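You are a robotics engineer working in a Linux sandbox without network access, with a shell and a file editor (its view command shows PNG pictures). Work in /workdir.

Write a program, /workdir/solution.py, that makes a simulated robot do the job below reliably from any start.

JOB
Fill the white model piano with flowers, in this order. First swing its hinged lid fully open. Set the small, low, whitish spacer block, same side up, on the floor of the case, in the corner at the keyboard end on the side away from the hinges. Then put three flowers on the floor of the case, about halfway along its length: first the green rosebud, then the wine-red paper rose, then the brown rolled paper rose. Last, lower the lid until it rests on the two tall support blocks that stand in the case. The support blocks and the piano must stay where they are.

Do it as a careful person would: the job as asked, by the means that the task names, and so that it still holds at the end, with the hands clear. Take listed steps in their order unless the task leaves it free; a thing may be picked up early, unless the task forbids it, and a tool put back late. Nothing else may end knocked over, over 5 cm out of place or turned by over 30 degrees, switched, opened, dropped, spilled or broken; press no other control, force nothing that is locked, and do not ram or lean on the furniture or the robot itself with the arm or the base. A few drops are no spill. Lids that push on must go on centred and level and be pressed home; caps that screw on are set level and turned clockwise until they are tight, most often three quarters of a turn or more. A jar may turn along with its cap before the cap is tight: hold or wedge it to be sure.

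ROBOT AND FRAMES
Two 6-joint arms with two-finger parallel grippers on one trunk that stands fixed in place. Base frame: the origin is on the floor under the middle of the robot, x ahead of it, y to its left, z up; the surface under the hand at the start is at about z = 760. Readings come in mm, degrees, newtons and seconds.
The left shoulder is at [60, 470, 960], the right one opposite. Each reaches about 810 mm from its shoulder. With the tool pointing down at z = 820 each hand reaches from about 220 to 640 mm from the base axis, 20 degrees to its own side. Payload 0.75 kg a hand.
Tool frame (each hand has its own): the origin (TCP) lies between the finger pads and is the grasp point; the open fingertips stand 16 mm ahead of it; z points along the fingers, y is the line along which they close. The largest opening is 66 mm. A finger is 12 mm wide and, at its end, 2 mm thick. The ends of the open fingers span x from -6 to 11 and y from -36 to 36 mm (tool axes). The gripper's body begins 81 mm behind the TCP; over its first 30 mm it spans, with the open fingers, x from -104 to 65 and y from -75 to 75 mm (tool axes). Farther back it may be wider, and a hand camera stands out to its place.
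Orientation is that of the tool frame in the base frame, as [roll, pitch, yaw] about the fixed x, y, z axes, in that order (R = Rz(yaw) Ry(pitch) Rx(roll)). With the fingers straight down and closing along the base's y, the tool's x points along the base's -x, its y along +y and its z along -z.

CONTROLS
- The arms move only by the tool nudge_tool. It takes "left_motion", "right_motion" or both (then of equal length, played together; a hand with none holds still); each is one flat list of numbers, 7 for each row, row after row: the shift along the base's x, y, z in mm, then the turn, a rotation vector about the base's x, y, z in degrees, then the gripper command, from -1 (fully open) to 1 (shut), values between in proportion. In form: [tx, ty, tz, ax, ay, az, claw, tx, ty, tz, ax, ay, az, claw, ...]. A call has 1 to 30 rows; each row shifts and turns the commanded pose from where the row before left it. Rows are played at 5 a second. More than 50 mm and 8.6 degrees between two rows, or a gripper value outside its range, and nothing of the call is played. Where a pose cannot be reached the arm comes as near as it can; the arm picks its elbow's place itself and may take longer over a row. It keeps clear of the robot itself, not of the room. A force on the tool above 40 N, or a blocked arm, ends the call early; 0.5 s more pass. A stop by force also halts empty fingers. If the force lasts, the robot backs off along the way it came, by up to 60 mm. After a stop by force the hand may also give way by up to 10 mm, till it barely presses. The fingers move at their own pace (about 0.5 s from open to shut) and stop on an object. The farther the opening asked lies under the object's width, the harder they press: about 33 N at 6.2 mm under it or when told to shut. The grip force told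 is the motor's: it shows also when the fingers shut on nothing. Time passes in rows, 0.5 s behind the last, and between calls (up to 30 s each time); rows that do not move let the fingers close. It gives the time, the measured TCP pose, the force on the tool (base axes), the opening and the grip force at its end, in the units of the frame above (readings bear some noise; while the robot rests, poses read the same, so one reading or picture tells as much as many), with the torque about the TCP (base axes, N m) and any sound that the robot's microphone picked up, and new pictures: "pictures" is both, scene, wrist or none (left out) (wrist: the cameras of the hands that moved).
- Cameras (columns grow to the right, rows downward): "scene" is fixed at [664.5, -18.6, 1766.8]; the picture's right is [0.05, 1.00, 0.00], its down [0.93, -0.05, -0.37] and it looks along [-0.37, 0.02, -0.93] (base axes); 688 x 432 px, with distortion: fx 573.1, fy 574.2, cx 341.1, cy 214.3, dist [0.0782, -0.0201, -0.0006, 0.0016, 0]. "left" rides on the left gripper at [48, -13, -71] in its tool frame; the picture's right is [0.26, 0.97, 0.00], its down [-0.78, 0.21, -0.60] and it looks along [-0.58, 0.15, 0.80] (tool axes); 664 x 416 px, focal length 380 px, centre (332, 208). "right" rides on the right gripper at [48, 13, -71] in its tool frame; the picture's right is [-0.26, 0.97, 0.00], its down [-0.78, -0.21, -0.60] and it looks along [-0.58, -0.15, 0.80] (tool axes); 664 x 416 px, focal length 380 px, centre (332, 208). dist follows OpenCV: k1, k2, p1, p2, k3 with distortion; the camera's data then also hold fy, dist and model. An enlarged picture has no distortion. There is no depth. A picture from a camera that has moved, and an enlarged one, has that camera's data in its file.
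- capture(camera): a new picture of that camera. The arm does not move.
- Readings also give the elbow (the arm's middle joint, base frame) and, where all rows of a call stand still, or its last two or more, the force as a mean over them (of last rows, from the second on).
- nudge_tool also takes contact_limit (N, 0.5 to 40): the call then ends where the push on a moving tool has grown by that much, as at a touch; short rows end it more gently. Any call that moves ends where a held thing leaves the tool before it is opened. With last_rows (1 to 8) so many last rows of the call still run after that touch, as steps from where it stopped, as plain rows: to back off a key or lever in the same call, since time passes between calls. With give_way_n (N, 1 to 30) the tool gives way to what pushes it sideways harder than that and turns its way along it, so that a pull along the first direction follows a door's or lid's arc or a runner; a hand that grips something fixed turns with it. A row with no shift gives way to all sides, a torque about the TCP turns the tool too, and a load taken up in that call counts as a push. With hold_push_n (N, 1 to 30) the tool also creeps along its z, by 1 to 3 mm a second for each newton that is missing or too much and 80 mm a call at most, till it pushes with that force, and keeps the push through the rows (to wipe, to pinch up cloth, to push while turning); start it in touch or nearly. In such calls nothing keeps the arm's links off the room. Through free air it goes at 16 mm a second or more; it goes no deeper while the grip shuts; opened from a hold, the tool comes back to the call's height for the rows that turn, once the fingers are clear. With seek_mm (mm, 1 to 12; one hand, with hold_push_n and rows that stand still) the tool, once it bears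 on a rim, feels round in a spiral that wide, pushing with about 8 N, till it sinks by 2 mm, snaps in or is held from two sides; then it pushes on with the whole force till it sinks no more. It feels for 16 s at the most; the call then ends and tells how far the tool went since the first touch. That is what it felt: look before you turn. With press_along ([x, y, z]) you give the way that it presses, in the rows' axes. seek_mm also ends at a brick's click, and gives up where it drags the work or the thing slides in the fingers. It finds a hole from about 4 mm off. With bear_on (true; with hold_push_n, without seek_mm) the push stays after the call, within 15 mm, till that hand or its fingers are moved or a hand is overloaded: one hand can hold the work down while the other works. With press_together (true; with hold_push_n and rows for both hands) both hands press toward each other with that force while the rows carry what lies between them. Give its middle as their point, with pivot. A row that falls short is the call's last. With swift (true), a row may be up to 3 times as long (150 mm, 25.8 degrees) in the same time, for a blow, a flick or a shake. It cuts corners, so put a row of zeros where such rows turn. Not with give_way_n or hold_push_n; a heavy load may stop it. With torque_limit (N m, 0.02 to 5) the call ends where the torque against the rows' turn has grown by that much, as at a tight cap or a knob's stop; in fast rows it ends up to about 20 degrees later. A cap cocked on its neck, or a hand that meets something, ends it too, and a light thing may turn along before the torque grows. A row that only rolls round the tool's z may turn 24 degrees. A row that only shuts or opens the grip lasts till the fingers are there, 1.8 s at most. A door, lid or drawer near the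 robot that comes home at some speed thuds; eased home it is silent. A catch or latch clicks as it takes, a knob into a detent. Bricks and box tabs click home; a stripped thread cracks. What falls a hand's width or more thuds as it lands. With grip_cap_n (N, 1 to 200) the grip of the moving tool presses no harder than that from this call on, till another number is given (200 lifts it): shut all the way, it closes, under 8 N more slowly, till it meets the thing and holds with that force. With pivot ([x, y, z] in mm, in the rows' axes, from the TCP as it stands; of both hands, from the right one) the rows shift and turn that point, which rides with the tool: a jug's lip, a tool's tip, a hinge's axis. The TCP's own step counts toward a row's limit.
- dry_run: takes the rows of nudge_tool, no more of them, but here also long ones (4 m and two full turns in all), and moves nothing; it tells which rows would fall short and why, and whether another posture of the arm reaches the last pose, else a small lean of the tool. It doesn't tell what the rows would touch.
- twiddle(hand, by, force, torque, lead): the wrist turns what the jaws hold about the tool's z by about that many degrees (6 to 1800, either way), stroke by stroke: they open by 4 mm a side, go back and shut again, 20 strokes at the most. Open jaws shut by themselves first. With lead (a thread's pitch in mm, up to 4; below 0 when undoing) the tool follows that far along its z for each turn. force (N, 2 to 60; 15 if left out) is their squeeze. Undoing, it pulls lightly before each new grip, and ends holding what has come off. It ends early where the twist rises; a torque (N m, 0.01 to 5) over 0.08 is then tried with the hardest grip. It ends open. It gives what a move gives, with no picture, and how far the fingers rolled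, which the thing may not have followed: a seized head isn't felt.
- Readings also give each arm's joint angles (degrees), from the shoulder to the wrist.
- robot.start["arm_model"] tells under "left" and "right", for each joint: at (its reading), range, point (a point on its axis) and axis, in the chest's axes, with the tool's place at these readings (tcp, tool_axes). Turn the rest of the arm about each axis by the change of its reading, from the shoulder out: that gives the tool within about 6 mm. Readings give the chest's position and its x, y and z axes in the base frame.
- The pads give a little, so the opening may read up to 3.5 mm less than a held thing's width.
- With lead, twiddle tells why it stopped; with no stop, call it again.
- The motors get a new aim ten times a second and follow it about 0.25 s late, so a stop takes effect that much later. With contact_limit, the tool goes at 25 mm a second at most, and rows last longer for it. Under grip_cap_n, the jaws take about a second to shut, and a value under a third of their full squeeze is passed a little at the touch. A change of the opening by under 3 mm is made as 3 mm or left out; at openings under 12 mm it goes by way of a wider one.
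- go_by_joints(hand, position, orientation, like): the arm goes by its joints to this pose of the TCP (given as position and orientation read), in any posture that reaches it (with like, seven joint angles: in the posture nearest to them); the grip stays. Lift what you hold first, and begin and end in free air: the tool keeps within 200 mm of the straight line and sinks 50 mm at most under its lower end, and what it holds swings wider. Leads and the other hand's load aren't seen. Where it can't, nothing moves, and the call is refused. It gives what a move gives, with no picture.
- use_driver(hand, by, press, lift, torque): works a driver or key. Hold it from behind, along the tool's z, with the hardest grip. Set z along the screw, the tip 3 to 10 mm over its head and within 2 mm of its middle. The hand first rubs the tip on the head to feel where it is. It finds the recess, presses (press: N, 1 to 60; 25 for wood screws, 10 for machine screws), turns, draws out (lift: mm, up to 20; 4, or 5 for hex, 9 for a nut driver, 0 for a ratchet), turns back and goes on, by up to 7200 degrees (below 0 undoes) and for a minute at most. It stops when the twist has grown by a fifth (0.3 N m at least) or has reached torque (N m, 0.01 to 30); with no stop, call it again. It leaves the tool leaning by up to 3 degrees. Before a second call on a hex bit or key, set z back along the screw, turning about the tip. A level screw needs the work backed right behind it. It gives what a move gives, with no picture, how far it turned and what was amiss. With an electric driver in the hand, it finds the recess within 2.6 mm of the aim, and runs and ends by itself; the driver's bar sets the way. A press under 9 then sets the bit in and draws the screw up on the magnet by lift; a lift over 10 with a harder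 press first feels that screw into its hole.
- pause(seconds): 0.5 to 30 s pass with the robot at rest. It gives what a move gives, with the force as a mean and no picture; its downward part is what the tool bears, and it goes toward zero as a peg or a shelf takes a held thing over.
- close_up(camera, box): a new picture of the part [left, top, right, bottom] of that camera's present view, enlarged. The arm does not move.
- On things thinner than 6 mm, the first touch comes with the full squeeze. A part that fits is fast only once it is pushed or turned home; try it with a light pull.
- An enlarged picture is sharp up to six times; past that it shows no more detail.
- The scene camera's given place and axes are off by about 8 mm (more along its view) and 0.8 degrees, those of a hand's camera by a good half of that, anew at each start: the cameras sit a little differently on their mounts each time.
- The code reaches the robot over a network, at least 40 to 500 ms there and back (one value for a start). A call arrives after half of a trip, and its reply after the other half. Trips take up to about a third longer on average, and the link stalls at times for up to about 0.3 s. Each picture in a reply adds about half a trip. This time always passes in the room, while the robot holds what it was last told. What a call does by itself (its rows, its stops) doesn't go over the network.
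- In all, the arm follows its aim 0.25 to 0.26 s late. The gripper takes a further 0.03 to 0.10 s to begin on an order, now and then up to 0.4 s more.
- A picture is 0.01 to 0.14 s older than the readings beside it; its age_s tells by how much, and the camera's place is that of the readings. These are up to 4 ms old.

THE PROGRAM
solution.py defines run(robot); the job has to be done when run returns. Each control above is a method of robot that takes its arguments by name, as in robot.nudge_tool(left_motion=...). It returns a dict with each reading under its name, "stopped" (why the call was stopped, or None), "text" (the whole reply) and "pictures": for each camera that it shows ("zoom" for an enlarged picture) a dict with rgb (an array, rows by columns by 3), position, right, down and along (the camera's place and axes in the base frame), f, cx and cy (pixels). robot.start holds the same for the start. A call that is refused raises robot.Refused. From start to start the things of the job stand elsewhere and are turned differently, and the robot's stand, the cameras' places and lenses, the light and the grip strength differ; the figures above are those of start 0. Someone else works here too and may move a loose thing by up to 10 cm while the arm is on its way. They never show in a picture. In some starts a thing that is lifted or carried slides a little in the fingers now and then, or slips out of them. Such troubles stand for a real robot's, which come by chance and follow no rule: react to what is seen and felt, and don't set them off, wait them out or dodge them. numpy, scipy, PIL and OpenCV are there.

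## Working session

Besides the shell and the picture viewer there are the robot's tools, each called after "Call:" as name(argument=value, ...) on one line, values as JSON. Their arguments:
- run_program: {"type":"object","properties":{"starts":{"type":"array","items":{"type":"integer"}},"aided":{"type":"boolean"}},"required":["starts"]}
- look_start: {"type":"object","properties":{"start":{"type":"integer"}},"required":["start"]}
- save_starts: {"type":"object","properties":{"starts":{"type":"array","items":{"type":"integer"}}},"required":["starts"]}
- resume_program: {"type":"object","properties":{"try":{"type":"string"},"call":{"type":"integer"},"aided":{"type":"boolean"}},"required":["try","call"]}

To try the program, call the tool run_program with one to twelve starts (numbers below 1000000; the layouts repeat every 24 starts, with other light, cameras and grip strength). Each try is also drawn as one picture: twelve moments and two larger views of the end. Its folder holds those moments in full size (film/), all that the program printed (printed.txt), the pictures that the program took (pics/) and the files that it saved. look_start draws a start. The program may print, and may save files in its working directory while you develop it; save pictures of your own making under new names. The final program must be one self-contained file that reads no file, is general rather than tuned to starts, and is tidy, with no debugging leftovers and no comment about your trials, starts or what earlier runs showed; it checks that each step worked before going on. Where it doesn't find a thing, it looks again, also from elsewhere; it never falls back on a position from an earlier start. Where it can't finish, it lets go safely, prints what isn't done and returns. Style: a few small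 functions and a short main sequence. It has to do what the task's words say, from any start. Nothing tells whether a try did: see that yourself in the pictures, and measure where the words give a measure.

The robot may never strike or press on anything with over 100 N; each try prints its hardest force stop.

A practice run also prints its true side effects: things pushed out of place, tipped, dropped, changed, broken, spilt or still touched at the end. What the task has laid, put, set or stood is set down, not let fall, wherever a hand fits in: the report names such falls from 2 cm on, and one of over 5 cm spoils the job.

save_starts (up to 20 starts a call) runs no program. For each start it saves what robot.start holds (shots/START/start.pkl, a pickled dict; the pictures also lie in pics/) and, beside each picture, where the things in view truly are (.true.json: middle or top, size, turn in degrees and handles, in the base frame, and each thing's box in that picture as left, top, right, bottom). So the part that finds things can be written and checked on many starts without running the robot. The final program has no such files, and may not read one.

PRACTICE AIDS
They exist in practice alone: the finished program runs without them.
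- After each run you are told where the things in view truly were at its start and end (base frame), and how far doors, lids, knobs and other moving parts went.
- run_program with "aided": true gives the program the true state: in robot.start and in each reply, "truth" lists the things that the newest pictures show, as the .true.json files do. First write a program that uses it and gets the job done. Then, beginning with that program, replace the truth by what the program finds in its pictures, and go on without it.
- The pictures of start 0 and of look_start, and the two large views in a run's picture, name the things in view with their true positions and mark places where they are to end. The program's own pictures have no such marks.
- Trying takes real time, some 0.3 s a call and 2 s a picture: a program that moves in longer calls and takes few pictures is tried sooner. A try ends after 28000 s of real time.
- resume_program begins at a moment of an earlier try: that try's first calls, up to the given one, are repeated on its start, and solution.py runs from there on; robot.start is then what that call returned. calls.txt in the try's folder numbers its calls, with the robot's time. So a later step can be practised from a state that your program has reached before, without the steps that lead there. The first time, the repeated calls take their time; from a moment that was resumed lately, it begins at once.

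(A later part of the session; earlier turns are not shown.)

```bash
cd /workdir; mkdir -p dev view; python3 - <<'E'
import json,pickle,numpy as np
from PIL import Image,ImageDraw
for s in range(24):
    d=pickle.load(open(f'shots/{s}/start.pkl','rb'))
    T={}
    for c in ('scene','left','right'):
        for t in json.load(open(f'shots/{s}/pics/000_{c}.true.json'))['things']:
            T[(t['name'],tuple(t.get('centre',t.get('top'))))]=t
    print('---',s,d['pictures']['scene']['position'],d['pictures']['scene']['along'],d['chest position'],d['left_position'],d['right_position'])
    for k,t in T.items():
        print('  ',{a:b for a,b in t.items() if a not in('box','moves','tilt')}.values())
for k in range(4):
    M=Image.new('RGB',(688*2,432*3))
    for i in range(6):
        im=Image.open(f'shots/{k*6+i}/pics/000_scene.png').convert('RGB'); ImageDraw.Draw(im).text((5,5),str(k*6+i),fill=(255,255,0))
        M.paste(im,(688*(i%2),432*(i//2)))
    M.save(f'view/m{k}.png')
E
python3 -c "
import cv2,scipy,numpy,PIL;print(cv2.__version__,scipy.__version__,numpy.__version__,PIL.__version__)"; python3 -c "help('modules')" 2>/dev/null | head -90; which gcc g++ cc
```

```text
--- 0 [ 664.5  -18.6 1766.8] [-0.374   0.0189 -0.9272] [-0.0, -0.0, 960.1] [276.7, 87.4, 1112.2] [261.5, -125.1, 1113.3]
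   dict_values(['piano lid', [499.0, -68.0, 873.0], [[395.0, -80.0, 889.0]], [-0.71, 0.71, 0.0], [569.0, -48.0, 857.0], 11.9, [12.0, 96.0]])
   dict_values(['low spacer block', [465.0, -206.0, 768.0], [28.0, 24.0, 16.0], 151.0, [760.0, 776.0]])
   dict_values(['piano case front corner', [415.0, -68.0, 835.0], [52.0, 52.0], -135.0])
   dict_values(['green rosebud', [376.0, -119.0, 773.0], [25.0, 27.0, 26.0], -112.0, [760.0, 786.0]])
   dict_values(['piano case', [513.0, -57.0, 835.0], [80.0, 90.0], -135.0])
   dict_values(['wine-red paper rose', [416.0, -177.0, 774.0], [29.0, 39.0, 28.0], -46.0, [760.0, 788.0]])
   dict_values(['rolled paper rose', [556.0, 184.0, 768.0], [25.0, 24.0, 15.0], 31.0, [760.0, 775.0]])
   dict_values(['tall support block', [530.0, -124.0, 853.0], [28.0, 23.0, 36.0], -135.0, [835.0, 871.0]])
   dict_values(['model piano', [488.0, -78.0, 808.0], [155.0, 235.0, 97.0], -135.0, [760.0, 857.0]])
--- 1 [ 540.5 -105.  1748.6] [-0.2585  0.0581 -0.9643] [0.2, 0.2, 960.0] [284.3, 60.8, 1112.2] [307.0, -177.2, 1113.3]
   dict_values(['piano lid', [534.0, -104.0, 873.0], [[431.0, -116.0, 889.0]], [-0.71, 0.71, 0.0], [605.0, -83.0, 857.0], 11.9, [12.0, 96.0]])
   dict_values(['low spacer block', [432.0, -233.0, 768.0], [28.0, 24.0, 16.0], 16.0, [760.0, 776.0]])
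   dict_values(['piano case front corner', [450.0, -103.0, 835.0], [52.0, 52.0], -135.0])
   dict_values(['green rosebud', [351.0, -114.0, 773.0], [25.0, 27.0, 26.0], -149.0, [760.0, 786.0]])
   dict_values(['piano case', [549.0, -92.0, 835.0], [80.0, 90.0], -135.0])
   dict_values(['wine-red paper rose', [394.0, -192.0, 774.0], [29.0, 39.0, 28.0], -26.0, [760.0, 788.0]])
   dict_values(['rolled paper rose', [556.0, 18.0, 768.0], [25.0, 24.0, 15.0], -3.0, [760.0, 775.0]])
   dict_values(['tall support block', [480.0, -73.0, 853.0], [28.0, 23.0, 36.0], -135.0, [835.0, 871.0]])
   dict_values(['tall support block', [566.0, -159.0, 853.0], [28.0, 23.0, 36.0], -135.0, [835.0, 871.0]])
   dict_values(['model piano', [523.0, -113.0, 808.0], [155.0, 235.0, 97.0], -135.0, [760.0, 857.0]])
--- 2 [ 389.5 -216.9 1757.2] [-0.0545  0.2444 -0.9682] [-0.1, 0.1, 959.8] [279.6, 78.8, 1112.3] [302.1, -185.4, 1113.5]
   dict_values(['piano lid', [534.0, -33.0, 873.0], [[431.0, -45.0, 889.0]], [-0.71, 0.71, 0.0], [605.0, -13.0, 857.0], 11.9, [12.0, 96.0]])
   dict_values(['low spacer block', [458.0, -163.0, 768.0], [28.0, 24.0, 16.0], 74.0, [760.0, 776.0]])
   dict_values(['green rosebud', [346.0, -49.0, 773.0], [25.0, 27.0, 26.0], -7.0, [760.0, 786.0]])
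   dict_values(['piano case', [549.0, -22.0, 835.0], [80.0, 90.0], -135.0])
   dict_values(['wine-red paper rose', [396.0, -106.0, 774.0], [29.0, 39.0, 28.0], -152.0, [760.0, 788.0]])
   dict_values(['rolled paper rose', [576.0, 148.0, 768.0], [25.0, 24.0, 15.0], -128.0, [760.0, 775.0]])
   dict_values(['tall support block', [480.0, -3.0, 853.0], [28.0, 23.0, 36.0], -135.0, [835.0, 871.0]])
   dict_values(['tall support block', [566.0, -88.0, 853.0], [28.0, 23.0, 36.0], -135.0, [835.0, 871.0]])
   dict_values(['model piano', [523.0, -42.0, 808.0], [155.0, 235.0, 97.0], -135.0, [760.0, 857.0]])
--- 3 [ 462.2   59.7 1774.1] [-0.151  -0.1147 -0.9819] [0.0, -0.0, 960.0] [285.4, 54.9, 1111.3] [293.0, -199.3, 1112.8]
   dict_values(['piano lid', [499.0, -68.0, 873.0], [[395.0, -80.0, 889.0]], [-0.71, 0.71, 0.0], [569.0, -48.0, 857.0], 11.9, [12.0, 96.0]])
   dict_values(['low spacer block', [448.0, -224.0, 768.0], [28.0, 24.0, 16.0], 167.0, [760.0, 776.0]])
   dict_values(['green rosebud', [288.0, -83.0, 773.0], [25.0, 27.0, 26.0], 94.0, [760.0, 786.0]])
   dict_values(['piano case', [513.0, -57.0, 835.0], [80.0, 90.0], -135.0])
   dict_values(['wine-red paper rose', [344.0, -129.0, 774.0], [29.0, 39.0, 28.0], -21.0, [760.0, 788.0]])
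   dict_values(['rolled paper rose', [551.0, 86.0, 768.0], [25.0, 24.0, 15.0], 123.0, [760.0, 775.0]])
   dict_values(['tall support block', [445.0, -38.0, 853.0], [28.0, 23.0, 36.0], -135.0, [835.0, 871.0]])
   dict_values(['tall support block', [530.0, -124.0, 853.0], [28.0, 23.0, 36.0], -135.0, [835.0, 871.0]])
   dict_values(['model piano', [488.0, -78.0, 808.0], [155.0, 235.0, 97.0], -135.0, [760.0, 857.0]])
   dict_values(['sanding block', [530.0, -361.0, 775.0], [110.0, 62.0, 30.0], -45.0, [760.0, 790.0]])
--- 4 [ 601.4 -204.  1782.7] [-0.2453  0.2124 -0.9459] [-0.1, 0.2, 959.9] [285.6, 53.6, 1111.5] [289.5, -202.8, 1113.5]
   dict_values(['piano lid', [499.0, -68.0, 873.0], [[395.0, -80.0, 889.0]], [-0.71, 0.71, 0.0], [569.0, -48.0, 857.0], 11.9, [12.0, 96.0]])
   dict_values(['low spacer block', [452.0, -214.0, 768.0], [28.0, 24.0, 16.0], -113.0, [760.0, 776.0]])
   dict_values(['piano case front corner', [415.0, -68.0, 835.0], [52.0, 52.0], -135.0])
   dict_values(['green rosebud', [337.0, -132.0, 773.0], [25.0, 27.0, 26.0], 62.0, [760.0, 786.0]])
   dict_values(['piano case', [513.0, -57.0, 835.0], [80.0, 90.0], -135.0])
   dict_values(['wine-red paper rose', [417.0, -167.0, 774.0], [29.0, 39.0, 28.0], 135.0, [760.0, 788.0]])
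   dict_values(['rolled paper rose', [591.0, 191.0, 768.0], [25.0, 24.0, 15.0], -53.0, [760.0, 775.0]])
   dict_values(['tall support block', [445.0, -38.0, 853.0], [28.0, 23.0, 36.0], -135.0, [835.0, 871.0]])
   dict_values(['tall support block', [530.0, -124.0, 853.0], [28.0, 23.0, 36.0], -135.0, [835.0, 871.0]])
   dict_values(['model piano', [488.0, -78.0, 808.0], [155.0, 235.0, 97.0], -135.0, [760.0, 857.0]])
   dict_values(['sanding block', [530.0, -361.0, 775.0], [110.0, 62.0, 30.0], -45.0, [760.0, 790.0]])
--- 5 [ 512.   224.3 1752.9] [-0.1449 -0.2553 -0.9559] [-0.0, 0.1, 960.0] [278.1, 81.8, 1112.1] [314.3, -163.3, 1113.2]
   dict_values(['piano lid', [534.0, -33.0, 873.0], [[431.0, -45.0, 889.0]], [-0.71, 0.71, 0.0], [605.0, -13.0, 857.0], 11.9, [12.0, 96.0]])
   dict_values(['low spacer block', [485.0, -165.0, 768.0], [28.0, 24.0, 16.0], 101.0, [760.0, 776.0]])
   dict_values(['piano case front corner', [450.0, -32.0, 835.0], [52.0, 52.0], -135.0])
   dict_values(['green rosebud', [368.0, -47.0, 773.0], [25.0, 27.0, 26.0], 15.0, [760.0, 786.0]])
   dict_values(['piano case', [549.0, -22.0, 835.0], [80.0, 90.0], -135.0])
   dict_values(['wine-red paper rose', [441.0, -124.0, 774.0], [29.0, 39.0, 28.0], 103.0, [760.0, 788.0]])
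   dict_values(['rolled paper rose', [578.0, 168.0, 768.0], [25.0, 24.0, 15.0], 41.0, [760.0, 775.0]])
   dict_values(['tall support block', [480.0, -3.0, 853.0], [28.0, 23.0, 36.0], -135.0, [835.0, 871.0]])
   dict_values(['tall support block', [566.0, -88.0, 853.0], [28.0, 23.0, 36.0], -135.0, [835.0, 871.0]])
   dict_values(['model piano', [523.0, -42.0, 808.0], [155.0, 235.0, 97.0], -135.0, [760.0, 857.0]])
--- 6 [ 619.1  -69.9 1708.6] [-0.3944  0.0059 -0.9189] [0.0, 0.1, 959.9] [286.6, 49.2, 1111.0] [258.1, -132.7, 1145.0]
   dict_values(['piano lid', [499.0, -68.0, 873.0], [[395.0, -80.0, 889.0]], [-0.71, 0.71, 0.0], [569.0, -48.0, 857.0], 11.9, [12.0, 96.0]])
   dict_values(['low spacer block', [451.0, -213.0, 768.0], [28.0, 24.0, 16.0], -98.0, [760.0, 776.0]])
   dict_values(['piano case front corner', [415.0, -68.0, 835.0], [52.0, 52.0], -135.0])
   dict_values(['green rosebud', [308.0, -98.0, 773.0], [25.0, 27.0, 26.0], 13.0, [760.0, 786.0]])
   dict_values(['piano case', [513.0, -57.0, 835.0], [80.0, 90.0], -135.0])
   dict_values(['wine-red paper rose', [393.0, -181.0, 774.0], [29.0, 39.0, 28.0], -1.0, [760.0, 788.0]])
   dict_values(['rolled paper rose', [410.0, 82.0, 768.0], [25.0, 24.0, 15.0], 98.0, [760.0, 775.0]])
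   dict_values(['tall support block', [445.0, -38.0, 853.0], [28.0, 23.0, 36.0], -135.0, [835.0, 871.0]])
   dict_values(['model piano', [488.0, -78.0, 808.0], [155.0, 235.0, 97.0], -135.0, [760.0, 857.0]])
   dict_values(['tall support block', [530.0, -124.0, 853.0], [28.0, 23.0, 36.0], -135.0, [835.0, 871.0]])
--- 7 [ 561.8  -55.  1746.2] [-0.3307  0.0098 -0.9437] [0.0, 0.1, 960.1] [285.7, 52.0, 1111.7] [304.9, -180.1, 1112.5]
   dict_values(['piano lid', [499.0, -68.0, 873.0], [[395.0, -80.0, 889.0]], [-0.71, 0.71, 0.0], [569.0, -48.0, 857.0], 11.9, [12.0, 96.0]])
   dict_values(['low spacer block', [412.0, -200.0, 768.0], [28.0, 24.0, 16.0], 109.0, [760.0, 776.0]])
   dict_values(['piano case front corner', [415.0, -68.0, 835.0], [52.0, 52.0], -135.0])
   dict_values(['green rosebud', [288.0, -69.0, 773.0], [25.0, 27.0, 26.0], -156.0, [760.0, 786.0]])
   dict_values(['piano case', [513.0, -57.0, 835.0], [80.0, 90.0], -135.0])
   dict_values(['wine-red paper rose', [368.0, -162.0, 774.0], [29.0, 39.0, 28.0], 10.0, [760.0, 788.0]])
   dict_values(['rolled paper rose', [524.0, 97.0, 768.0], [25.0, 24.0, 15.0], 65.0, [760.0, 775.0]])
   dict_values(['tall support block', [445.0, -38.0, 853.0], [28.0, 23.0, 36.0], -135.0, [835.0, 871.0]])
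   dict_values(['tall support block', [530.0, -124.0, 853.0], [28.0, 23.0, 36.0], -135.0, [835.0, 871.0]])
   dict_values(['model piano', [488.0, -78.0, 808.0], [155.0, 235.0, 97.0], -135.0, [760.0, 857.0]])
   dict_values(['sanding block', [530.0, -361.0, 775.0], [110.0, 62.0, 30.0], -45.0, [760.0, 790.0]])
--- 8 [ 472.    16.5 2149.5] [-0.0827 -0.0324 -0.9961] [-0.2, 0.0, 960.1] [278.5, 82.3, 1111.8] [315.2, -161.9, 1113.0]
   dict_values(['piano lid', [499.0, -68.0, 873.0], [[395.0, -80.0, 889.0]], [-0.71, 0.71, 0.0], [569.0, -48.0, 857.0], 11.9, [12.0, 96.0]])
   dict_values(['low spacer block', [424.0, -210.0, 768.0], [28.0, 24.0, 16.0], -27.0, [760.0, 776.0]])
   dict_values(['piano case front corner', [415.0, -68.0, 835.0], [52.0, 52.0], -135.0])
   dict_values(['green rosebud', [319.0, -76.0, 773.0], [25.0, 27.0, 26.0], 101.0, [760.0, 786.0]])
   dict_values(['piano case', [513.0, -57.0, 835.0], [80.0, 90.0], -135.0])
   dict_values(['wine-red paper rose', [380.0, -134.0, 774.0], [29.0, 39.0, 28.0], 143.0, [760.0, 788.0]])
   dict_values(['rolled paper rose', [570.0, 167.0, 768.0], [25.0, 24.0, 15.0], -153.0, [760.0, 775.0]])
   dict_values(['tall support block', [530.0, -124.0, 853.0], [28.0, 23.0, 36.0], -135.0, [835.0, 871.0]])
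   dict_values(['model piano', [488.0, -78.0, 808.0], [155.0, 235.0, 97.0], -135.0, [760.0, 857.0]])
   dict_values(['sanding block', [530.0, -361.0, 775.0], [110.0, 62.0, 30.0], -45.0, [760.0, 790.0]])
--- 9 [ 532.7  242.  1779.4] [-0.1784 -0.228  -0.9572] [-0.1, 0.0, 959.9] [279.5, 78.8, 1112.0] [259.2, -130.3, 1112.9]
   dict_values(['piano lid', [499.0, -68.0, 873.0], [[395.0, -80.0, 889.0]], [-0.71, 0.71, 0.0], [569.0, -48.0, 857.0], 11.9, [12.0, 96.0]])
   dict_values(['low spacer block', [447.0, -194.0, 768.0], [28.0, 24.0, 16.0], -173.0, [760.0, 776.0]])
   dict_values(['piano case front corner', [415.0, -68.0, 835.0], [52.0, 52.0], -135.0])
   dict_values(['green rosebud', [330.0, -97.0, 773.0], [25.0, 27.0, 26.0], -113.0, [760.0, 786.0]])
   dict_values(['piano case', [513.0, -57.0, 835.0], [80.0, 90.0], -135.0])
   dict_values(['wine-red paper rose', [374.0, -156.0, 774.0], [29.0, 39.0, 28.0], 115.0, [760.0, 788.0]])
   dict_values(['rolled paper rose', [624.0, 184.0, 768.0], [25.0, 24.0, 15.0], -47.0, [760.0, 775.0]])
   dict_values(['tall support block', [445.0, -38.0, 853.0], [28.0, 23.0, 36.0], -135.0, [835.0, 871.0]])
   dict_values(['tall support block', [530.0, -124.0, 853.0], [28.0, 23.0, 36.0], -135.0, [835.0, 871.0]])
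   dict_values(['model piano', [488.0, -78.0, 808.0], [155.0, 235.0, 97.0], -135.0, [760.0, 857.0]])
--- 10 [ 488.7  -60.1 1800. ] [-0.181   0.1097 -0.9774] [0.1, -0.0, 959.9] [285.8, 53.5, 1111.8] [296.6, -194.0, 1113.5]
   dict_values(['piano lid', [499.0, -68.0, 873.0], [[395.0, -80.0, 889.0]], [-0.71, 0.71, 0.0], [569.0, -48.0, 857.0], 11.9, [12.0, 96.0]])
   dict_values(['low spacer block', [445.0, -198.0, 768.0], [28.0, 24.0, 16.0], -105.0, [760.0, 776.0]])
   dict_values(['green rosebud', [289.0, -70.0, 773.0], [25.0, 27.0, 26.0], -79.0, [760.0, 786.0]])
   dict_values(['piano case', [513.0, -57.0, 835.0], [80.0, 90.0], -135.0])
   dict_values(['wine-red paper rose', [368.0, -141.0, 774.0], [29.0, 39.0, 28.0], -21.0, [760.0, 788.0]])
   dict_values(['rolled paper rose', [549.0, 187.0, 768.0], [25.0, 24.0, 15.0], 19.0, [760.0, 775.0]])
   dict_values(['tall support block', [445.0, -38.0, 853.0], [28.0, 23.0, 36.0], -135.0, [835.0, 871.0]])
   dict_values(['tall support block', [530.0, -124.0, 853.0], [28.0, 23.0, 36.0], -135.0, [835.0, 871.0]])
   dict_values(['model piano', [488.0, -78.0, 808.0], [155.0, 235.0, 97.0], -135.0, [760.0, 857.0]])
   dict_values(['sanding block', [530.0, -361.0, 775.0], [110.0, 62.0, 30.0], -45.0, [760.0, 790.0]])
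--- 11 [ 555.9   96.  1751.4] [-0.2452 -0.1601 -0.9562] [0.1, 0.0, 960.0] [278.6, 81.9, 1112.4] [300.5, -188.4, 1146.7]
   dict_values(['piano lid', [499.0, -68.0, 873.0], [[395.0, -80.0, 889.0]], [-0.71, 0.71, 0.0], [569.0, -48.0, 857.0], 11.9, [12.0, 96.0]])
   dict_values(['low spacer block', [450.0, -194.0, 768.0], [28.0, 24.0, 16.0], -173.0, [760.0, 776.0]])
   dict_values(['piano case front corner', [415.0, -68.0, 835.0], [52.0, 52.0], -135.0])
   dict_values(['green rosebud', [302.0, -59.0, 773.0], [25.0, 27.0, 26.0], 165.0, [760.0, 786.0]])
   dict_values(['piano case', [513.0, -57.0, 835.0], [80.0, 90.0], -135.0])
   dict_values(['wine-red paper rose', [366.0, -166.0, 774.0], [29.0, 39.0, 28.0], -114.0, [760.0, 788.0]])
   dict_values(['rolled paper rose', [516.0, 143.0, 768.0], [25.0, 24.0, 15.0], -20.0, [760.0, 775.0]])
   dict_values(['tall support block', [530.0, -124.0, 853.0], [28.0, 23.0, 36.0], -135.0, [835.0, 871.0]])
   dict_values(['model piano', [488.0, -78.0, 808.0], [155.0, 235.0, 97.0], -135.0, [760.0, 857.0]])
--- 12 [ 482.3 -179.2 1758.8] [-0.1804  0.2082 -0.9613] [-0.1, 0.1, 960.0] [277.9, 84.3, 1112.1] [257.9, -132.4, 1112.5]
   dict_values(['piano lid', [499.0, -68.0, 873.0], [[395.0, -80.0, 889.0]], [-0.71, 0.71, 0.0], [569.0, -48.0, 857.0], 11.9, [12.0, 96.0]])
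   dict_values(['low spacer block', [373.0, -131.0, 768.0], [28.0, 24.0, 16.0], -86.0, [760.0, 776.0]])
   dict_values(['piano case front corner', [415.0, -68.0, 835.0], [52.0, 52.0], -135.0])
   dict_values(['green rosebud', [313.0, -61.0, 773.0], [25.0, 27.0, 26.0], -33.0, [760.0, 786.0]])
   dict_values(['piano case', [513.0, -57.0, 835.0], [80.0, 90.0], -135.0])
   dict_values(['wine-red paper rose', [405.0, -191.0, 774.0], [29.0, 39.0, 28.0], -153.0, [760.0, 788.0]])
   dict_values(['rolled paper rose', [580.0, 34.0, 768.0], [25.0, 24.0, 15.0], 156.0, [760.0, 775.0]])
   dict_values(['tall support block', [445.0, -38.0, 853.0], [28.0, 23.0, 36.0], -135.0, [835.0, 871.0]])
   dict_values(['tall support block', [530.0, -124.0, 853.0], [28.0, 23.0, 36.0], -135.0, [835.0, 871.0]])
   dict_values(['model piano', [488.0, -78.0, 808.0], [155.0, 235.0, 97.0], -135.0, [760.0, 857.0]])
< truncated lines 143-170 >
...)
   dict_values(['rolled paper rose', [489.0, 101.0, 768.0], [25.0, 24.0, 15.0], 82.0, [760.0, 775.0]])
   dict_values(['tall support block', [445.0, -38.0, 853.0], [28.0, 23.0, 36.0], -135.0, [835.0, 871.0]])
   dict_values(['tall support block', [530.0, -124.0, 853.0], [28.0, 23.0, 36.0], -135.0, [835.0, 871.0]])
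   dict_values(['model piano', [488.0, -78.0, 808.0], [155.0, 235.0, 97.0], -135.0, [760.0, 857.0]])
   dict_values(['sanding block', [530.0, -361.0, 775.0], [110.0, 62.0, 30.0], -45.0, [760.0, 790.0]])
--- 16 [ 353.9   84.  1803.6] [ 0.0085 -0.0651 -0.9978] [0.1, 0.0, 960.1] [272.8, 99.4, 1134.4] [308.8, -174.1, 1113.4]
   dict_values(['piano lid', [499.0, -68.0, 873.0], [[395.0, -80.0, 889.0]], [-0.71, 0.71, 0.0], [569.0, -48.0, 857.0], 11.9, [12.0, 96.0]])
   dict_values(['low spacer block', [375.0, -151.0, 768.0], [28.0, 24.0, 16.0], -31.0, [760.0, 776.0]])
   dict_values(['piano case front corner', [415.0, -68.0, 835.0], [52.0, 52.0], -135.0])
   dict_values(['green rosebud', [310.0, -25.0, 773.0], [25.0, 27.0, 26.0], 15.0, [760.0, 786.0]])
   dict_values(['piano case', [513.0, -57.0, 835.0], [80.0, 90.0], -135.0])
   dict_values(['wine-red paper rose', [342.0, -110.0, 774.0], [29.0, 39.0, 28.0], 142.0, [760.0, 788.0]])
   dict_values(['rolled paper rose', [600.0, 172.0, 768.0], [25.0, 24.0, 15.0], 123.0, [760.0, 775.0]])
   dict_values(['tall support block', [530.0, -124.0, 853.0], [28.0, 23.0, 36.0], -135.0, [835.0, 871.0]])
   dict_values(['model piano', [488.0, -78.0, 808.0], [155.0, 235.0, 97.0], -135.0, [760.0, 857.0]])
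   dict_values(['sanding block', [530.0, -361.0, 775.0], [110.0, 62.0, 30.0], -45.0, [760.0, 790.0]])
--- 17 [ 367.4   79.5 1746.4] [-0.0356 -0.1212 -0.992 ] [-0.0, 0.1, 959.9] [274.7, 92.3, 1111.9] [313.6, -164.5, 1113.0]
   dict_values(['piano lid', [499.0, -68.0, 873.0], [[395.0, -80.0, 889.0]], [-0.71, 0.71, 0.0], [569.0, -48.0, 857.0], 11.9, [12.0, 96.0]])
   dict_values(['low spacer block', [454.0, -206.0, 768.0], [28.0, 24.0, 16.0], 153.0, [760.0, 776.0]])
   dict_values(['green rosebud', [351.0, -127.0, 773.0], [25.0, 27.0, 26.0], -127.0, [760.0, 786.0]])
   dict_values(['piano case', [513.0, -57.0, 835.0], [80.0, 90.0], -135.0])
   dict_values(['wine-red paper rose', [402.0, -163.0, 774.0], [29.0, 39.0, 28.0], 76.0, [760.0, 788.0]])
   dict_values(['rolled paper rose', [438.0, 85.0, 768.0], [25.0, 24.0, 15.0], -179.0, [760.0, 775.0]])
   dict_values(['tall support block', [530.0, -124.0, 853.0], [28.0, 23.0, 36.0], -135.0, [835.0, 871.0]])
   dict_values(['model piano', [488.0, -78.0, 808.0], [155.0, 235.0, 97.0], -135.0, [760.0, 857.0]])
   dict_values(['sanding block', [530.0, -361.0, 775.0], [110.0, 62.0, 30.0], -45.0, [760.0, 790.0]])
--- 18 [ 382.9  -73.7 2130.9] [-0.0368  0.0648 -0.9972] [0.1, -0.1, 960.1] [278.2, 83.9, 1111.7] [291.9, -200.4, 1134.0]
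   dict_values(['piano lid', [499.0, -68.0, 873.0], [[395.0, -80.0, 889.0]], [-0.71, 0.71, 0.0], [569.0, -48.0, 857.0], 11.9, [12.0, 96.0]])
   dict_values(['low spacer block', [444.0, -185.0, 768.0], [28.0, 24.0, 16.0], 27.0, [760.0, 776.0]])
   dict_values(['piano case front corner', [415.0, -68.0, 835.0], [52.0, 52.0], -135.0])
   dict_values(['green rosebud', [311.0, -24.0, 773.0], [25.0, 27.0, 26.0], -125.0, [760.0, 786.0]])
   dict_values(['piano case', [513.0, -57.0, 835.0], [80.0, 90.0], -135.0])
   dict_values(['wine-red paper rose', [359.0, -154.0, 774.0], [29.0, 39.0, 28.0], 131.0, [760.0, 788.0]])
   dict_values(['rolled paper rose', [503.0, 159.0, 768.0], [25.0, 24.0, 15.0], -149.0, [760.0, 775.0]])
   dict_values(['tall support block', [530.0, -124.0, 853.0], [28.0, 23.0, 36.0], -135.0, [835.0, 871.0]])
   dict_values(['model piano', [488.0, -78.0, 808.0], [155.0, 235.0, 97.0], -135.0, [760.0, 857.0]])
--- 19 [ 590.9 -142.8 1722.9] [-0.3543  0.0946 -0.9304] [0.1, -0.1, 959.9] [278.1, 84.6, 1112.1] [332.7, -253.6, 1113.6]
   dict_values(['piano lid', [499.0, -68.0, 873.0], [[395.0, -80.0, 889.0]], [-0.71, 0.71, 0.0], [569.0, -48.0, 857.0], 11.9, [12.0, 96.0]])
   dict_values(['low spacer block', [441.0, -212.0, 768.0], [28.0, 24.0, 16.0], -1.0, [760.0, 776.0]])
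   dict_values(['piano case front corner', [415.0, -68.0, 835.0], [52.0, 52.0], -135.0])
   dict_values(['green rosebud', [350.0, -114.0, 773.0], [25.0, 27.0, 26.0], 119.0, [760.0, 786.0]])
   dict_values(['piano case', [513.0, -57.0, 835.0], [80.0, 90.0], -135.0])
   dict_values(['wine-red paper rose', [381.0, -158.0, 774.0], [29.0, 39.0, 28.0], 45.0, [760.0, 788.0]])
   dict_values(['rolled paper rose', [494.0, 76.0, 768.0], [25.0, 24.0, 15.0], -28.0, [760.0, 775.0]])
   dict_values(['model piano', [488.0, -78.0, 808.0], [155.0, 235.0, 97.0], -135.0, [760.0, 857.0]])
   dict_values(['sanding block', [530.0, -361.0, 775.0], [110.0, 62.0, 30.0], -45.0, [760.0, 790.0]])
--- 20 [ 437.2  -62.2 1820.5] [-0.0906  0.1165 -0.9891] [0.1, -0.0, 960.0] [271.5, 103.9, 1112.9] [286.8, -208.5, 1113.6]
   dict_values(['piano lid', [499.0, -68.0, 873.0], [[395.0, -80.0, 889.0]], [-0.71, 0.71, 0.0], [569.0, -48.0, 857.0], 11.9, [12.0, 96.0]])
   dict_values(['low spacer block', [438.0, -226.0, 768.0], [28.0, 24.0, 16.0], -135.0, [760.0, 776.0]])
   dict_values(['piano case front corner', [415.0, -68.0, 835.0], [52.0, 52.0], -135.0])
   dict_values(['green rosebud', [325.0, -88.0, 773.0], [25.0, 27.0, 26.0], 95.0, [760.0, 786.0]])
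   dict_values(['piano case', [513.0, -57.0, 835.0], [80.0, 90.0], -135.0])
   dict_values(['wine-red paper rose', [413.0, -173.0, 774.0], [29.0, 39.0, 28.0], -144.0, [760.0, 788.0]])
   dict_values(['rolled paper rose', [600.0, 207.0, 768.0], [25.0, 24.0, 15.0], 67.0, [760.0, 775.0]])
   dict_values(['tall support block', [530.0, -124.0, 853.0], [28.0, 23.0, 36.0], -135.0, [835.0, 871.0]])
   dict_values(['model piano', [488.0, -78.0, 808.0], [155.0, 235.0, 97.0], -135.0, [760.0, 857.0]])
   dict_values(['sanding block', [530.0, -361.0, 775.0], [110.0, 62.0, 30.0], -45.0, [760.0, 790.0]])
--- 21 [ 396.8  -39.1 1801.2] [-0.0662  0.0884 -0.9939] [0.0, 0.0, 960.1] [285.1, 57.2, 1112.2] [290.5, -202.4, 1112.9]
   dict_values(['piano lid', [499.0, -68.0, 873.0], [[395.0, -80.0, 889.0]], [-0.71, 0.71, 0.0], [569.0, -48.0, 857.0], 11.9, [12.0, 96.0]])
   dict_values(['low spacer block', [453.0, -216.0, 768.0], [28.0, 24.0, 16.0], 130.0, [760.0, 776.0]])
   dict_values(['piano case front corner', [415.0, -68.0, 835.0], [52.0, 52.0], -135.0])
   dict_values(['green rosebud', [335.0, -20.0, 773.0], [25.0, 27.0, 26.0], -78.0, [760.0, 786.0]])
   dict_values(['piano case', [513.0, -57.0, 835.0], [80.0, 90.0], -135.0])
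   dict_values(['wine-red paper rose', [323.0, -94.0, 774.0], [29.0, 39.0, 28.0], 42.0, [760.0, 788.0]])
   dict_values(['rolled paper rose', [572.0, 156.0, 768.0], [25.0, 24.0, 15.0], 175.0, [760.0, 775.0]])
   dict_values(['tall support block', [530.0, -124.0, 853.0], [28.0, 23.0, 36.0], -135.0, [835.0, 871.0]])
   dict_values(['model piano', [488.0, -78.0, 808.0], [155.0, 235.0, 97.0], -135.0, [760.0, 857.0]])
   dict_values(['sanding block', [530.0, -361.0, 775.0], [110.0, 62.0, 30.0], -45.0, [760.0, 790.0]])
--- 22 [ 584.8   75.7 1783.9] [-0.2101 -0.1395 -0.9677] [-0.1, -0.0, 960.0] [274.7, 94.3, 1111.8] [312.1, -168.0, 1113.0]
   dict_values(['piano lid', [534.0, -104.0, 873.0], [[431.0, -115.0, 889.0]], [-0.71, 0.71, 0.0], [605.0, -83.0, 857.0], 11.9, [12.0, 96.0]])
   dict_values(['low spacer block', [489.0, -242.0, 768.0], [28.0, 24.0, 16.0], -24.0, [760.0, 776.0]])
   dict_values(['green rosebud', [384.0, -35.0, 773.0], [25.0, 27.0, 26.0], -68.0, [760.0, 786.0]])
   dict_values(['piano case', [549.0, -92.0, 835.0], [80.0, 90.0], -135.0])
   dict_values(['wine-red paper rose', [325.0, -105.0, 774.0], [29.0, 39.0, 28.0], -162.0, [760.0, 788.0]])
   dict_values(['rolled paper rose', [579.0, 124.0, 768.0], [25.0, 24.0, 15.0], -105.0, [760.0, 775.0]])
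   dict_values(['tall support block', [566.0, -159.0, 853.0], [28.0, 23.0, 36.0], -135.0, [835.0, 871.0]])
   dict_values(['model piano', [523.0, -113.0, 808.0], [155.0, 235.0, 97.0], -135.0, [760.0, 857.0]])
--- 23 [ 401.4  103.5 1809.9] [-0.066  -0.0686 -0.9955] [0.0, -0.2, 959.9] [277.1, 85.3, 1112.3] [297.5, -193.2, 1113.5]
   dict_values(['piano lid', [499.0, -68.0, 873.0], [[395.0, -80.0, 889.0]], [-0.71, 0.71, 0.0], [569.0, -48.0, 857.0], 11.9, [12.0, 96.0]])
   dict_values(['low spacer block', [431.0, -219.0, 768.0], [28.0, 24.0, 16.0], 24.0, [760.0, 776.0]])
   dict_values(['piano case front corner', [415.0, -68.0, 835.0], [52.0, 52.0], -135.0])
   dict_values(['green rosebud', [309.0, -49.0, 773.0], [25.0, 27.0, 26.0], 128.0, [760.0, 786.0]])
   dict_values(['piano case', [513.0, -57.0, 835.0], [80.0, 90.0], -135.0])
   dict_values(['wine-red paper rose', [403.0, -150.0, 774.0], [29.0, 39.0, 28.0], 66.0, [760.0, 788.0]])
   dict_values(['rolled paper rose', [636.0, 134.0, 768.0], [25.0, 24.0, 15.0], 105.0, [760.0, 775.0]])
   dict_values(['tall support block', [530.0, -124.0, 853.0], [28.0, 23.0, 36.0], -135.0, [835.0, 871.0]])
   dict_values(['model piano', [488.0, -78.0, 808.0], [155.0, 235.0, 97.0], -135.0, [760.0, 857.0]])
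   dict_values(['sanding block', [530.0, -361.0, 775.0], [110.0, 62.0, 30.0], -45.0, [760.0, 790.0]])
4.12.0 1.16.1 2.3.5 12.3.0

Please wait a moment while I gather a list of all available modules...

OpenGL              _stat               fcntl               readline
PIL                 _statistics         filecmp             reprlib
__future__          _string             fileinput           resource
__hello__           _strptime           fnmatch             rlcompleter
__phello__          _struct             fractions           robot_link
_abc                _suggestions        fsspec              runpy
_aix_support        _symtable           ftplib              sched
_android_support    _sysconfig          functools           scipy
_apple_support      _sysconfigdata__linux_x86_64-linux-gnu gc                  secrets
_ast                _testbuffer         genericpath         select
_asyncio            _testcapi           getopt              selectors
_bisect             _testclinic         getpass             shelve
_blake2             _testclinic_limited gettext             shlex
_bz2                _testexternalinspection glfw                shutil
_codecs             _testimportmultiple glob                signal
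_codecs_cn          _testinternalcapi   graphlib            site
_codecs_hk          _testlimitedcapi    grp                 smtplib
_codecs_iso2022     _testmultiphase     gzip                socket
_codecs_jp          _testsinglephase    hashlib             socketserver
_codecs_kr          _thread             heapq               sqlite3
_codecs_tw          _threading_local    hmac                sre_compile
_collections        _tokenize           html                sre_constants
_collections_abc    _tracemalloc        http                sre_parse
_colorize           _typing             idlelib             ssl
_compat_pickle      _uuid               imaplib             stat
_compression        _warnings           importlib           statistics
_contextvars        _weakref            importlib_resources string
_csv                _weakrefset         inspect             stringprep
_ctypes             _xxtestfuzz         io                  struct
_ctypes_test        _zoneinfo           ipaddress           subprocess
_curses             abc                 itertools           symtable
_curses_panel       absl                json                sys
_datetime           antigravity         keyword             sysconfig
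_dbm                argparse            linecache           syslog
_decimal            array               locale              tabnanny
_elementtree        ast                 logging             tarfile
_functools          asyncio             lzma                tempfile
_gdbm               atexit              mailbox             termios
_hashlib            base64              marshal             test
_heapq              bdb                 math                textwrap
_imp                binascii            mimetypes           this
_interpchannels     bisect              mmap                threading
_interpqueues       builtins            modulefinder        time
_interpreters       bz2                 mujoco              timeit
_io                 cProfile            multiprocessing     tkinter
_ios_support        calendar            netrc               token
_json               cmath               ntpath              tokenize
_locale             cmd                 nturl2path          tomllib
_lsprof             code                numbers             trace
_lzma               codecs              numpy               traceback
_markupbase         codeop              opcode              tracemalloc
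_md5                collections         operator            tty
_multibytecodec     colorsys            optparse            turtle
_multiprocessing    compileall          os                  turtledemo
_opcode             concurrent          pathlib             types
_opcode_metadata    configparser        pdb                 typing
_operator           contextlib          pickle              typing_extensions
_osx_support        contextvars         pickletools         unicodedata
_pickle             copy                pkgutil             unittest
_posixshmem         copyreg             platform            urllib
_posixsubprocess    csv                 plistlib            uuid
_py_abc             ctypes              poplib              venv
_pydatetime         curses              posix               warnings
_pydecimal          cv2                 posixpath           wave
_pyio               dataclasses         pprint              weakref
_pylong             datetime            profile             webbrowser
_pyrepl             dbm                 pstats              wsgiref
_queue              decimal             pty                 xml
_random             difflib             pwd                 xmlrpc
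_sha1               dis                 py_compile          xxlimited
_sha2               doctest             pyclbr              xxlimited_35
_sha3               email               pydoc               xxsubtype
_signal             encodings           pydoc_data          zipapp
_sitebuiltins       ensurepip           pyexpat             zipfile
_socket             enum                queue               zipimport
_sqlite3            errno               quopri              zipp
_sre                etils               random              zlib
_ssl                faulthandler        re                  zoneinfo

Enter any module name to get more help.  Or, type "modules spam" to search
for modules whose name or summary contain the string "spam".
which: no gcc in (/usr/local/sbin:/usr/local/bin:/usr/sbin:/usr/bin:/sbin:/bin)
which: no g++ in (/usr/local/sbin:/usr/local/bin:/usr/sbin:/usr/bin:/sbin:/bin)
which: no cc in (/usr/local/sbin:/usr/local/bin:/usr/sbin:/usr/bin:/sbin:/bin)
```

View /workdir/view/m0.png

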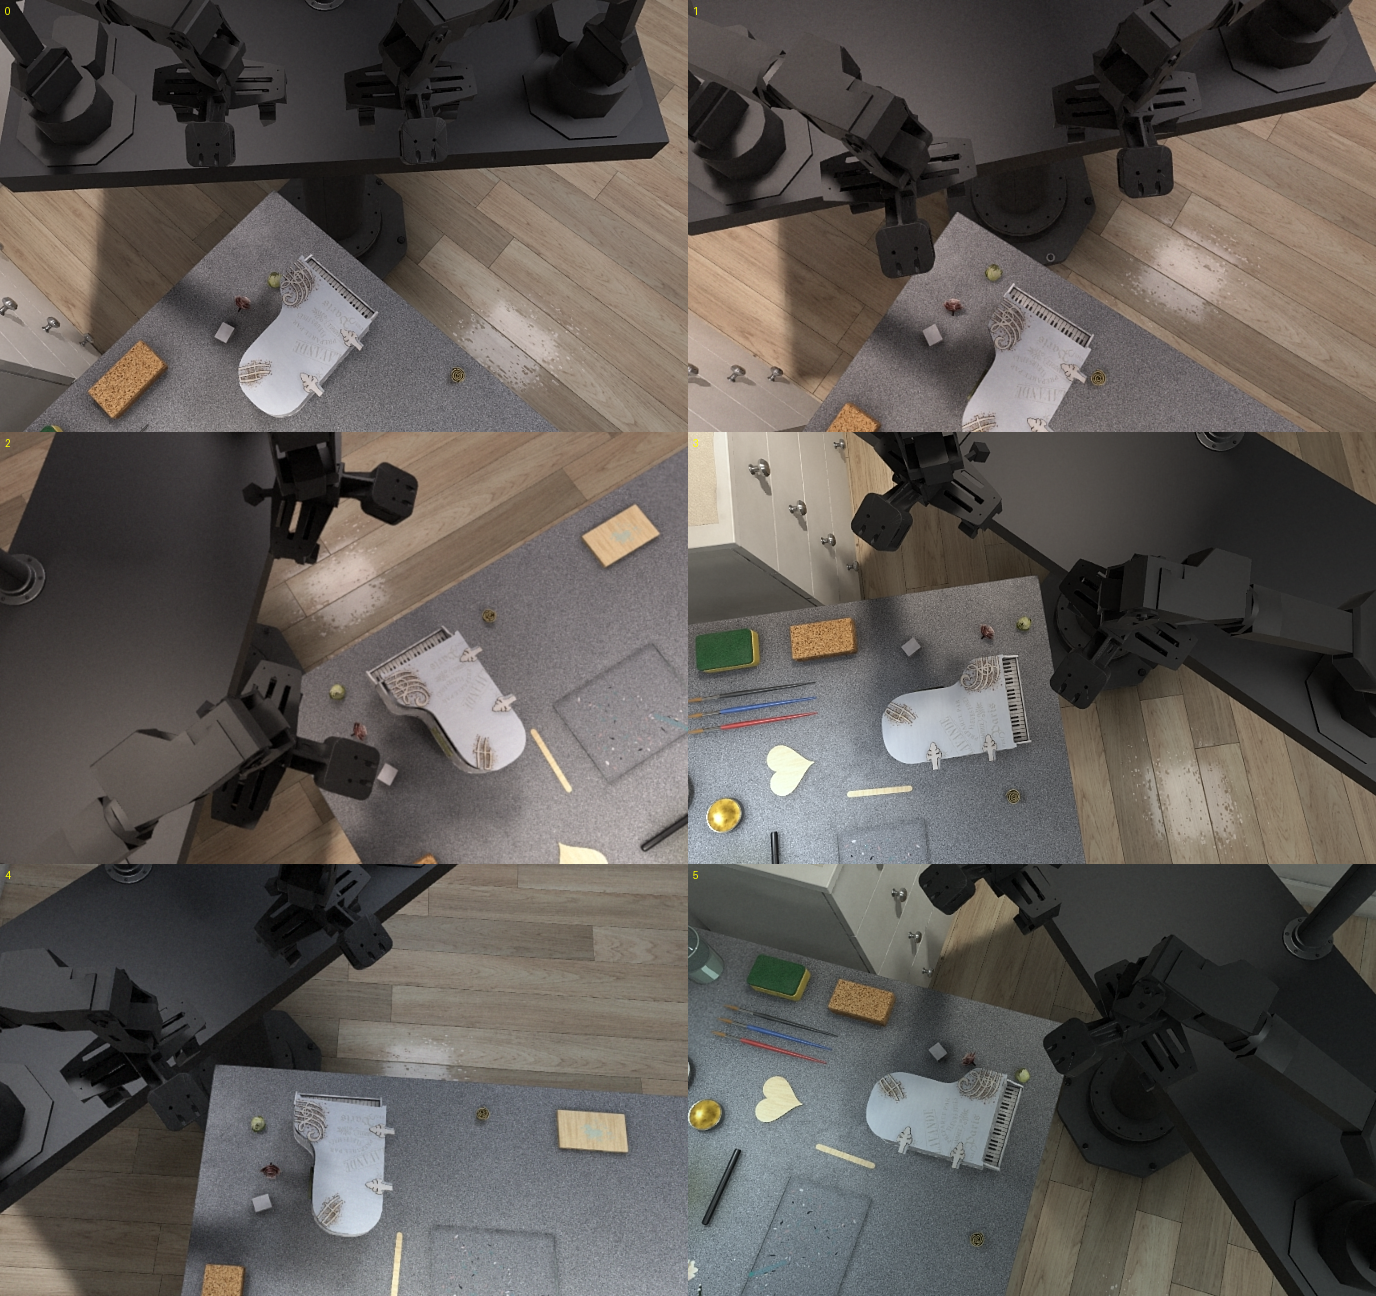

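View /workdir/view/m1.png

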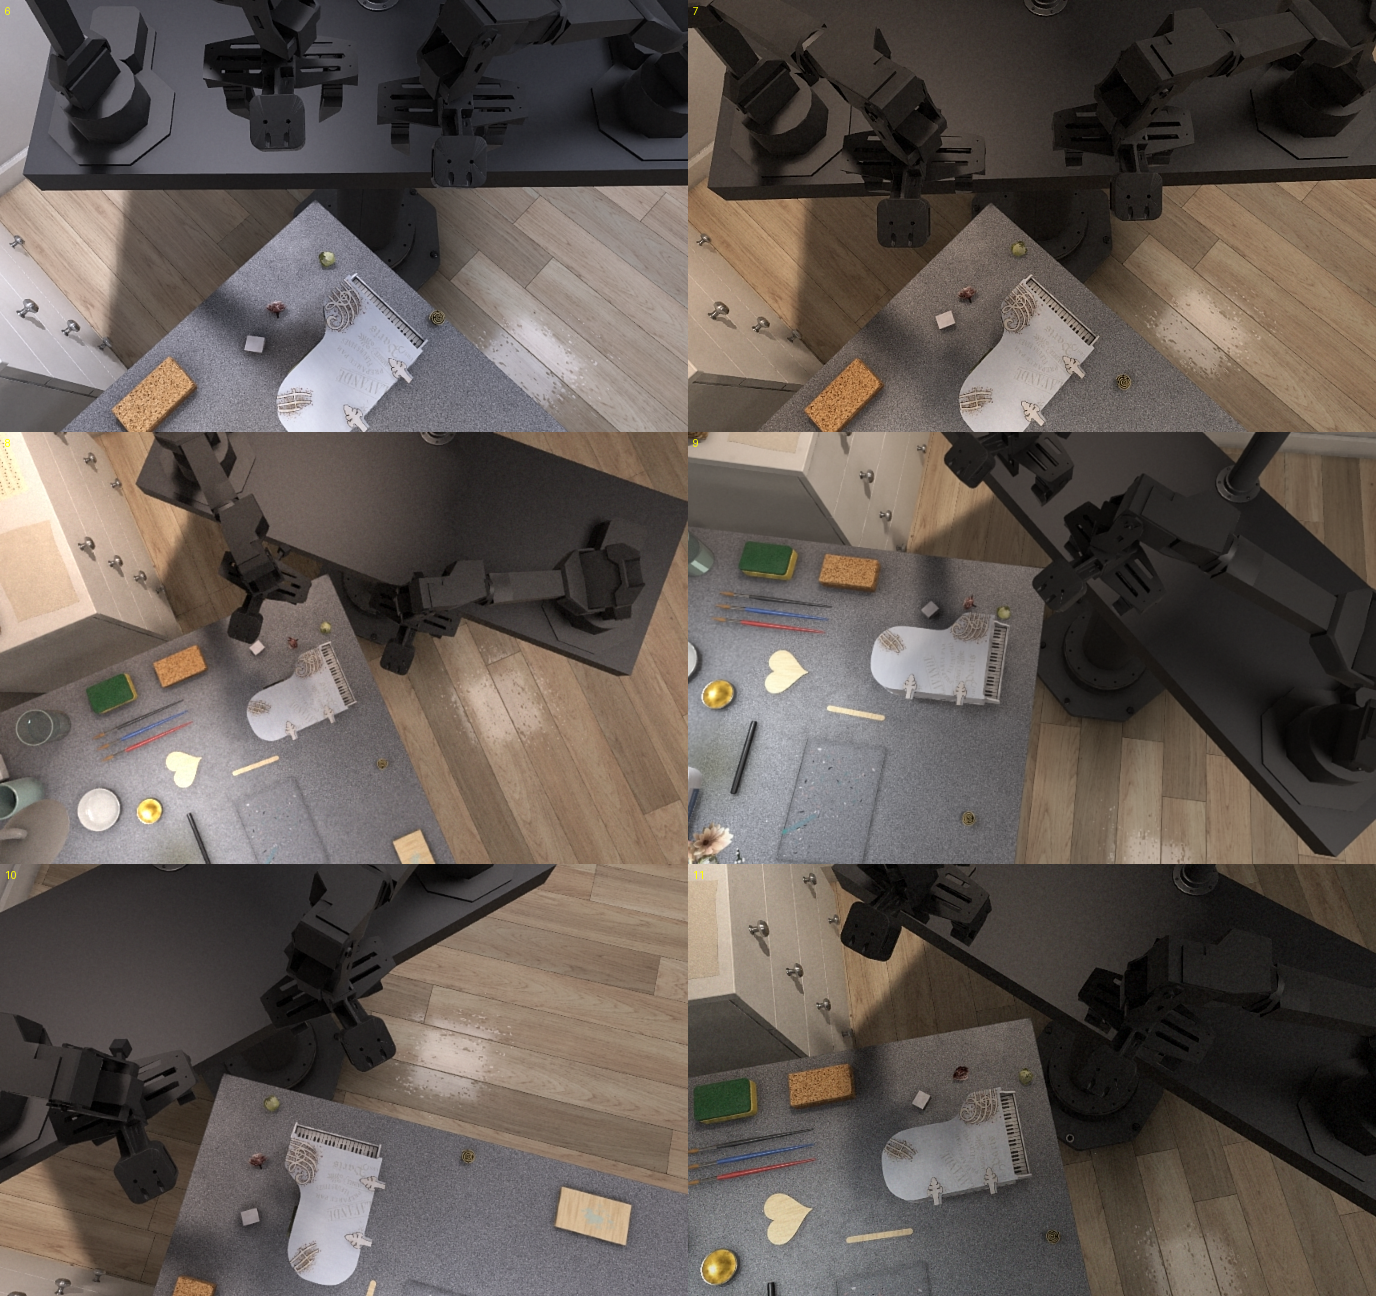

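```bash
cd /workdir; python3 - <<'E'
import json
for s in range(24):
    T={}
    for c in ('scene','left','right'):
        for t in json.load(open(f'shots/{s}/pics/000_{c}.true.json'))['things']:
            T[t['name']]=t
    print(s,*[ (n[:5],[int(v) for v in T[n]['centre'][:2]],int(T[n]['yaw'])) for n in ('model piano','low spacer block','green rosebud','wine-red paper rose','rolled paper rose')])
E
```

```text
0 ('model', [488, -78], -135) ('low s', [465, -206], 151) ('green', [376, -119], -112) ('wine-', [416, -177], -46) ('rolle', [556, 184], 31)
1 ('model', [523, -113], -135) ('low s', [432, -233], 16) ('green', [351, -114], -149) ('wine-', [394, -192], -26) ('rolle', [556, 18], -3)
2 ('model', [523, -42], -135) ('low s', [458, -163], 74) ('green', [346, -49], -7) ('wine-', [396, -106], -152) ('rolle', [576, 148], -128)
3 ('model', [488, -78], -135) ('low s', [448, -224], 167) ('green', [288, -83], 94) ('wine-', [344, -129], -21) ('rolle', [551, 86], 123)
4 ('model', [488, -78], -135) ('low s', [452, -214], -113) ('green', [337, -132], 62) ('wine-', [417, -167], 135) ('rolle', [591, 191], -53)
5 ('model', [523, -42], -135) ('low s', [485, -165], 101) ('green', [368, -47], 15) ('wine-', [441, -124], 103) ('rolle', [578, 168], 41)
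6 ('model', [488, -78], -135) ('low s', [451, -213], -98) ('green', [308, -98], 13) ('wine-', [393, -181], -1) ('rolle', [410, 82], 98)
7 ('model', [488, -78], -135) ('low s', [412, -200], 109) ('green', [288, -69], -156) ('wine-', [368, -162], 10) ('rolle', [524, 97], 65)
8 ('model', [488, -78], -135) ('low s', [424, -210], -27) ('green', [319, -76], 101) ('wine-', [380, -134], 143) ('rolle', [570, 167], -153)
9 ('model', [488, -78], -135) ('low s', [447, -194], -173) ('green', [330, -97], -113) ('wine-', [374, -156], 115) ('rolle', [624, 184], -47)
10 ('model', [488, -78], -135) ('low s', [445, -198], -105) ('green', [289, -70], -79) ('wine-', [368, -141], -21) ('rolle', [549, 187], 19)
11 ('model', [488, -78], -135) ('low s', [450, -194], -173) ('green', [302, -59], 165) ('wine-', [366, -166], -114) ('rolle', [516, 143], -20)
12 ('model', [488, -78], -135) ('low s', [373, -131], -86) ('green', [313, -61], -33) ('wine-', [405, -191], -153) ('rolle', [580, 34], 156)
13 ('model', [488, -78], -135) ('low s', [434, -204], -72) ('green', [330, -89], 175) ('wine-', [380, -134], 150) ('rolle', [484, 109], -99)
14 ('model', [488, -78], -135) ('low s', [465, -206], -31) ('green', [368, -124], -21) ('wine-', [398, -182], 32) ('rolle', [549, 114], 155)
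15 ('model', [488, -78], -135) ('low s', [409, -147], -61) ('green', [303, -29], -125) ('wine-', [324, -89], 157) ('rolle', [489, 101], 82)
16 ('model', [488, -78], -135) ('low s', [375, -151], -31) ('green', [310, -25], 15) ('wine-', [342, -110], 142) ('rolle', [600, 172], 123)
17 ('model', [488, -78], -135) ('low s', [454, -206], 153) ('green', [351, -127], -127) ('wine-', [402, -163], 76) ('rolle', [438, 85], -179)
18 ('model', [488, -78], -135) ('low s', [444, -185], 27) ('green', [311, -24], -125) ('wine-', [359, -154], 131) ('rolle', [503, 159], -149)
19 ('model', [488, -78], -135) ('low s', [441, -212], -1) ('green', [350, -114], 119) ('wine-', [381, -158], 45) ('rolle', [494, 76], -28)
20 ('model', [488, -78], -135) ('low s', [438, -226], -135) ('green', [325, -88], 95) ('wine-', [413, -173], -144) ('rolle', [600, 207], 67)
21 ('model', [488, -78], -135) ('low s', [453, -216], 130) ('green', [335, -20], -78) ('wine-', [323, -94], 42) ('rolle', [572, 156], 175)
22 ('model', [523, -113], -135) ('low s', [489, -242], -24) ('green', [384, -35], -68) ('wine-', [325, -105], -162) ('rolle', [579, 124], -105)
23 ('model', [488, -78], -135) ('low s', [431, -219], 24) ('green', [309, -49], 128) ('wine-', [403, -150], 66) ('rolle', [636, 134], 105)
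```

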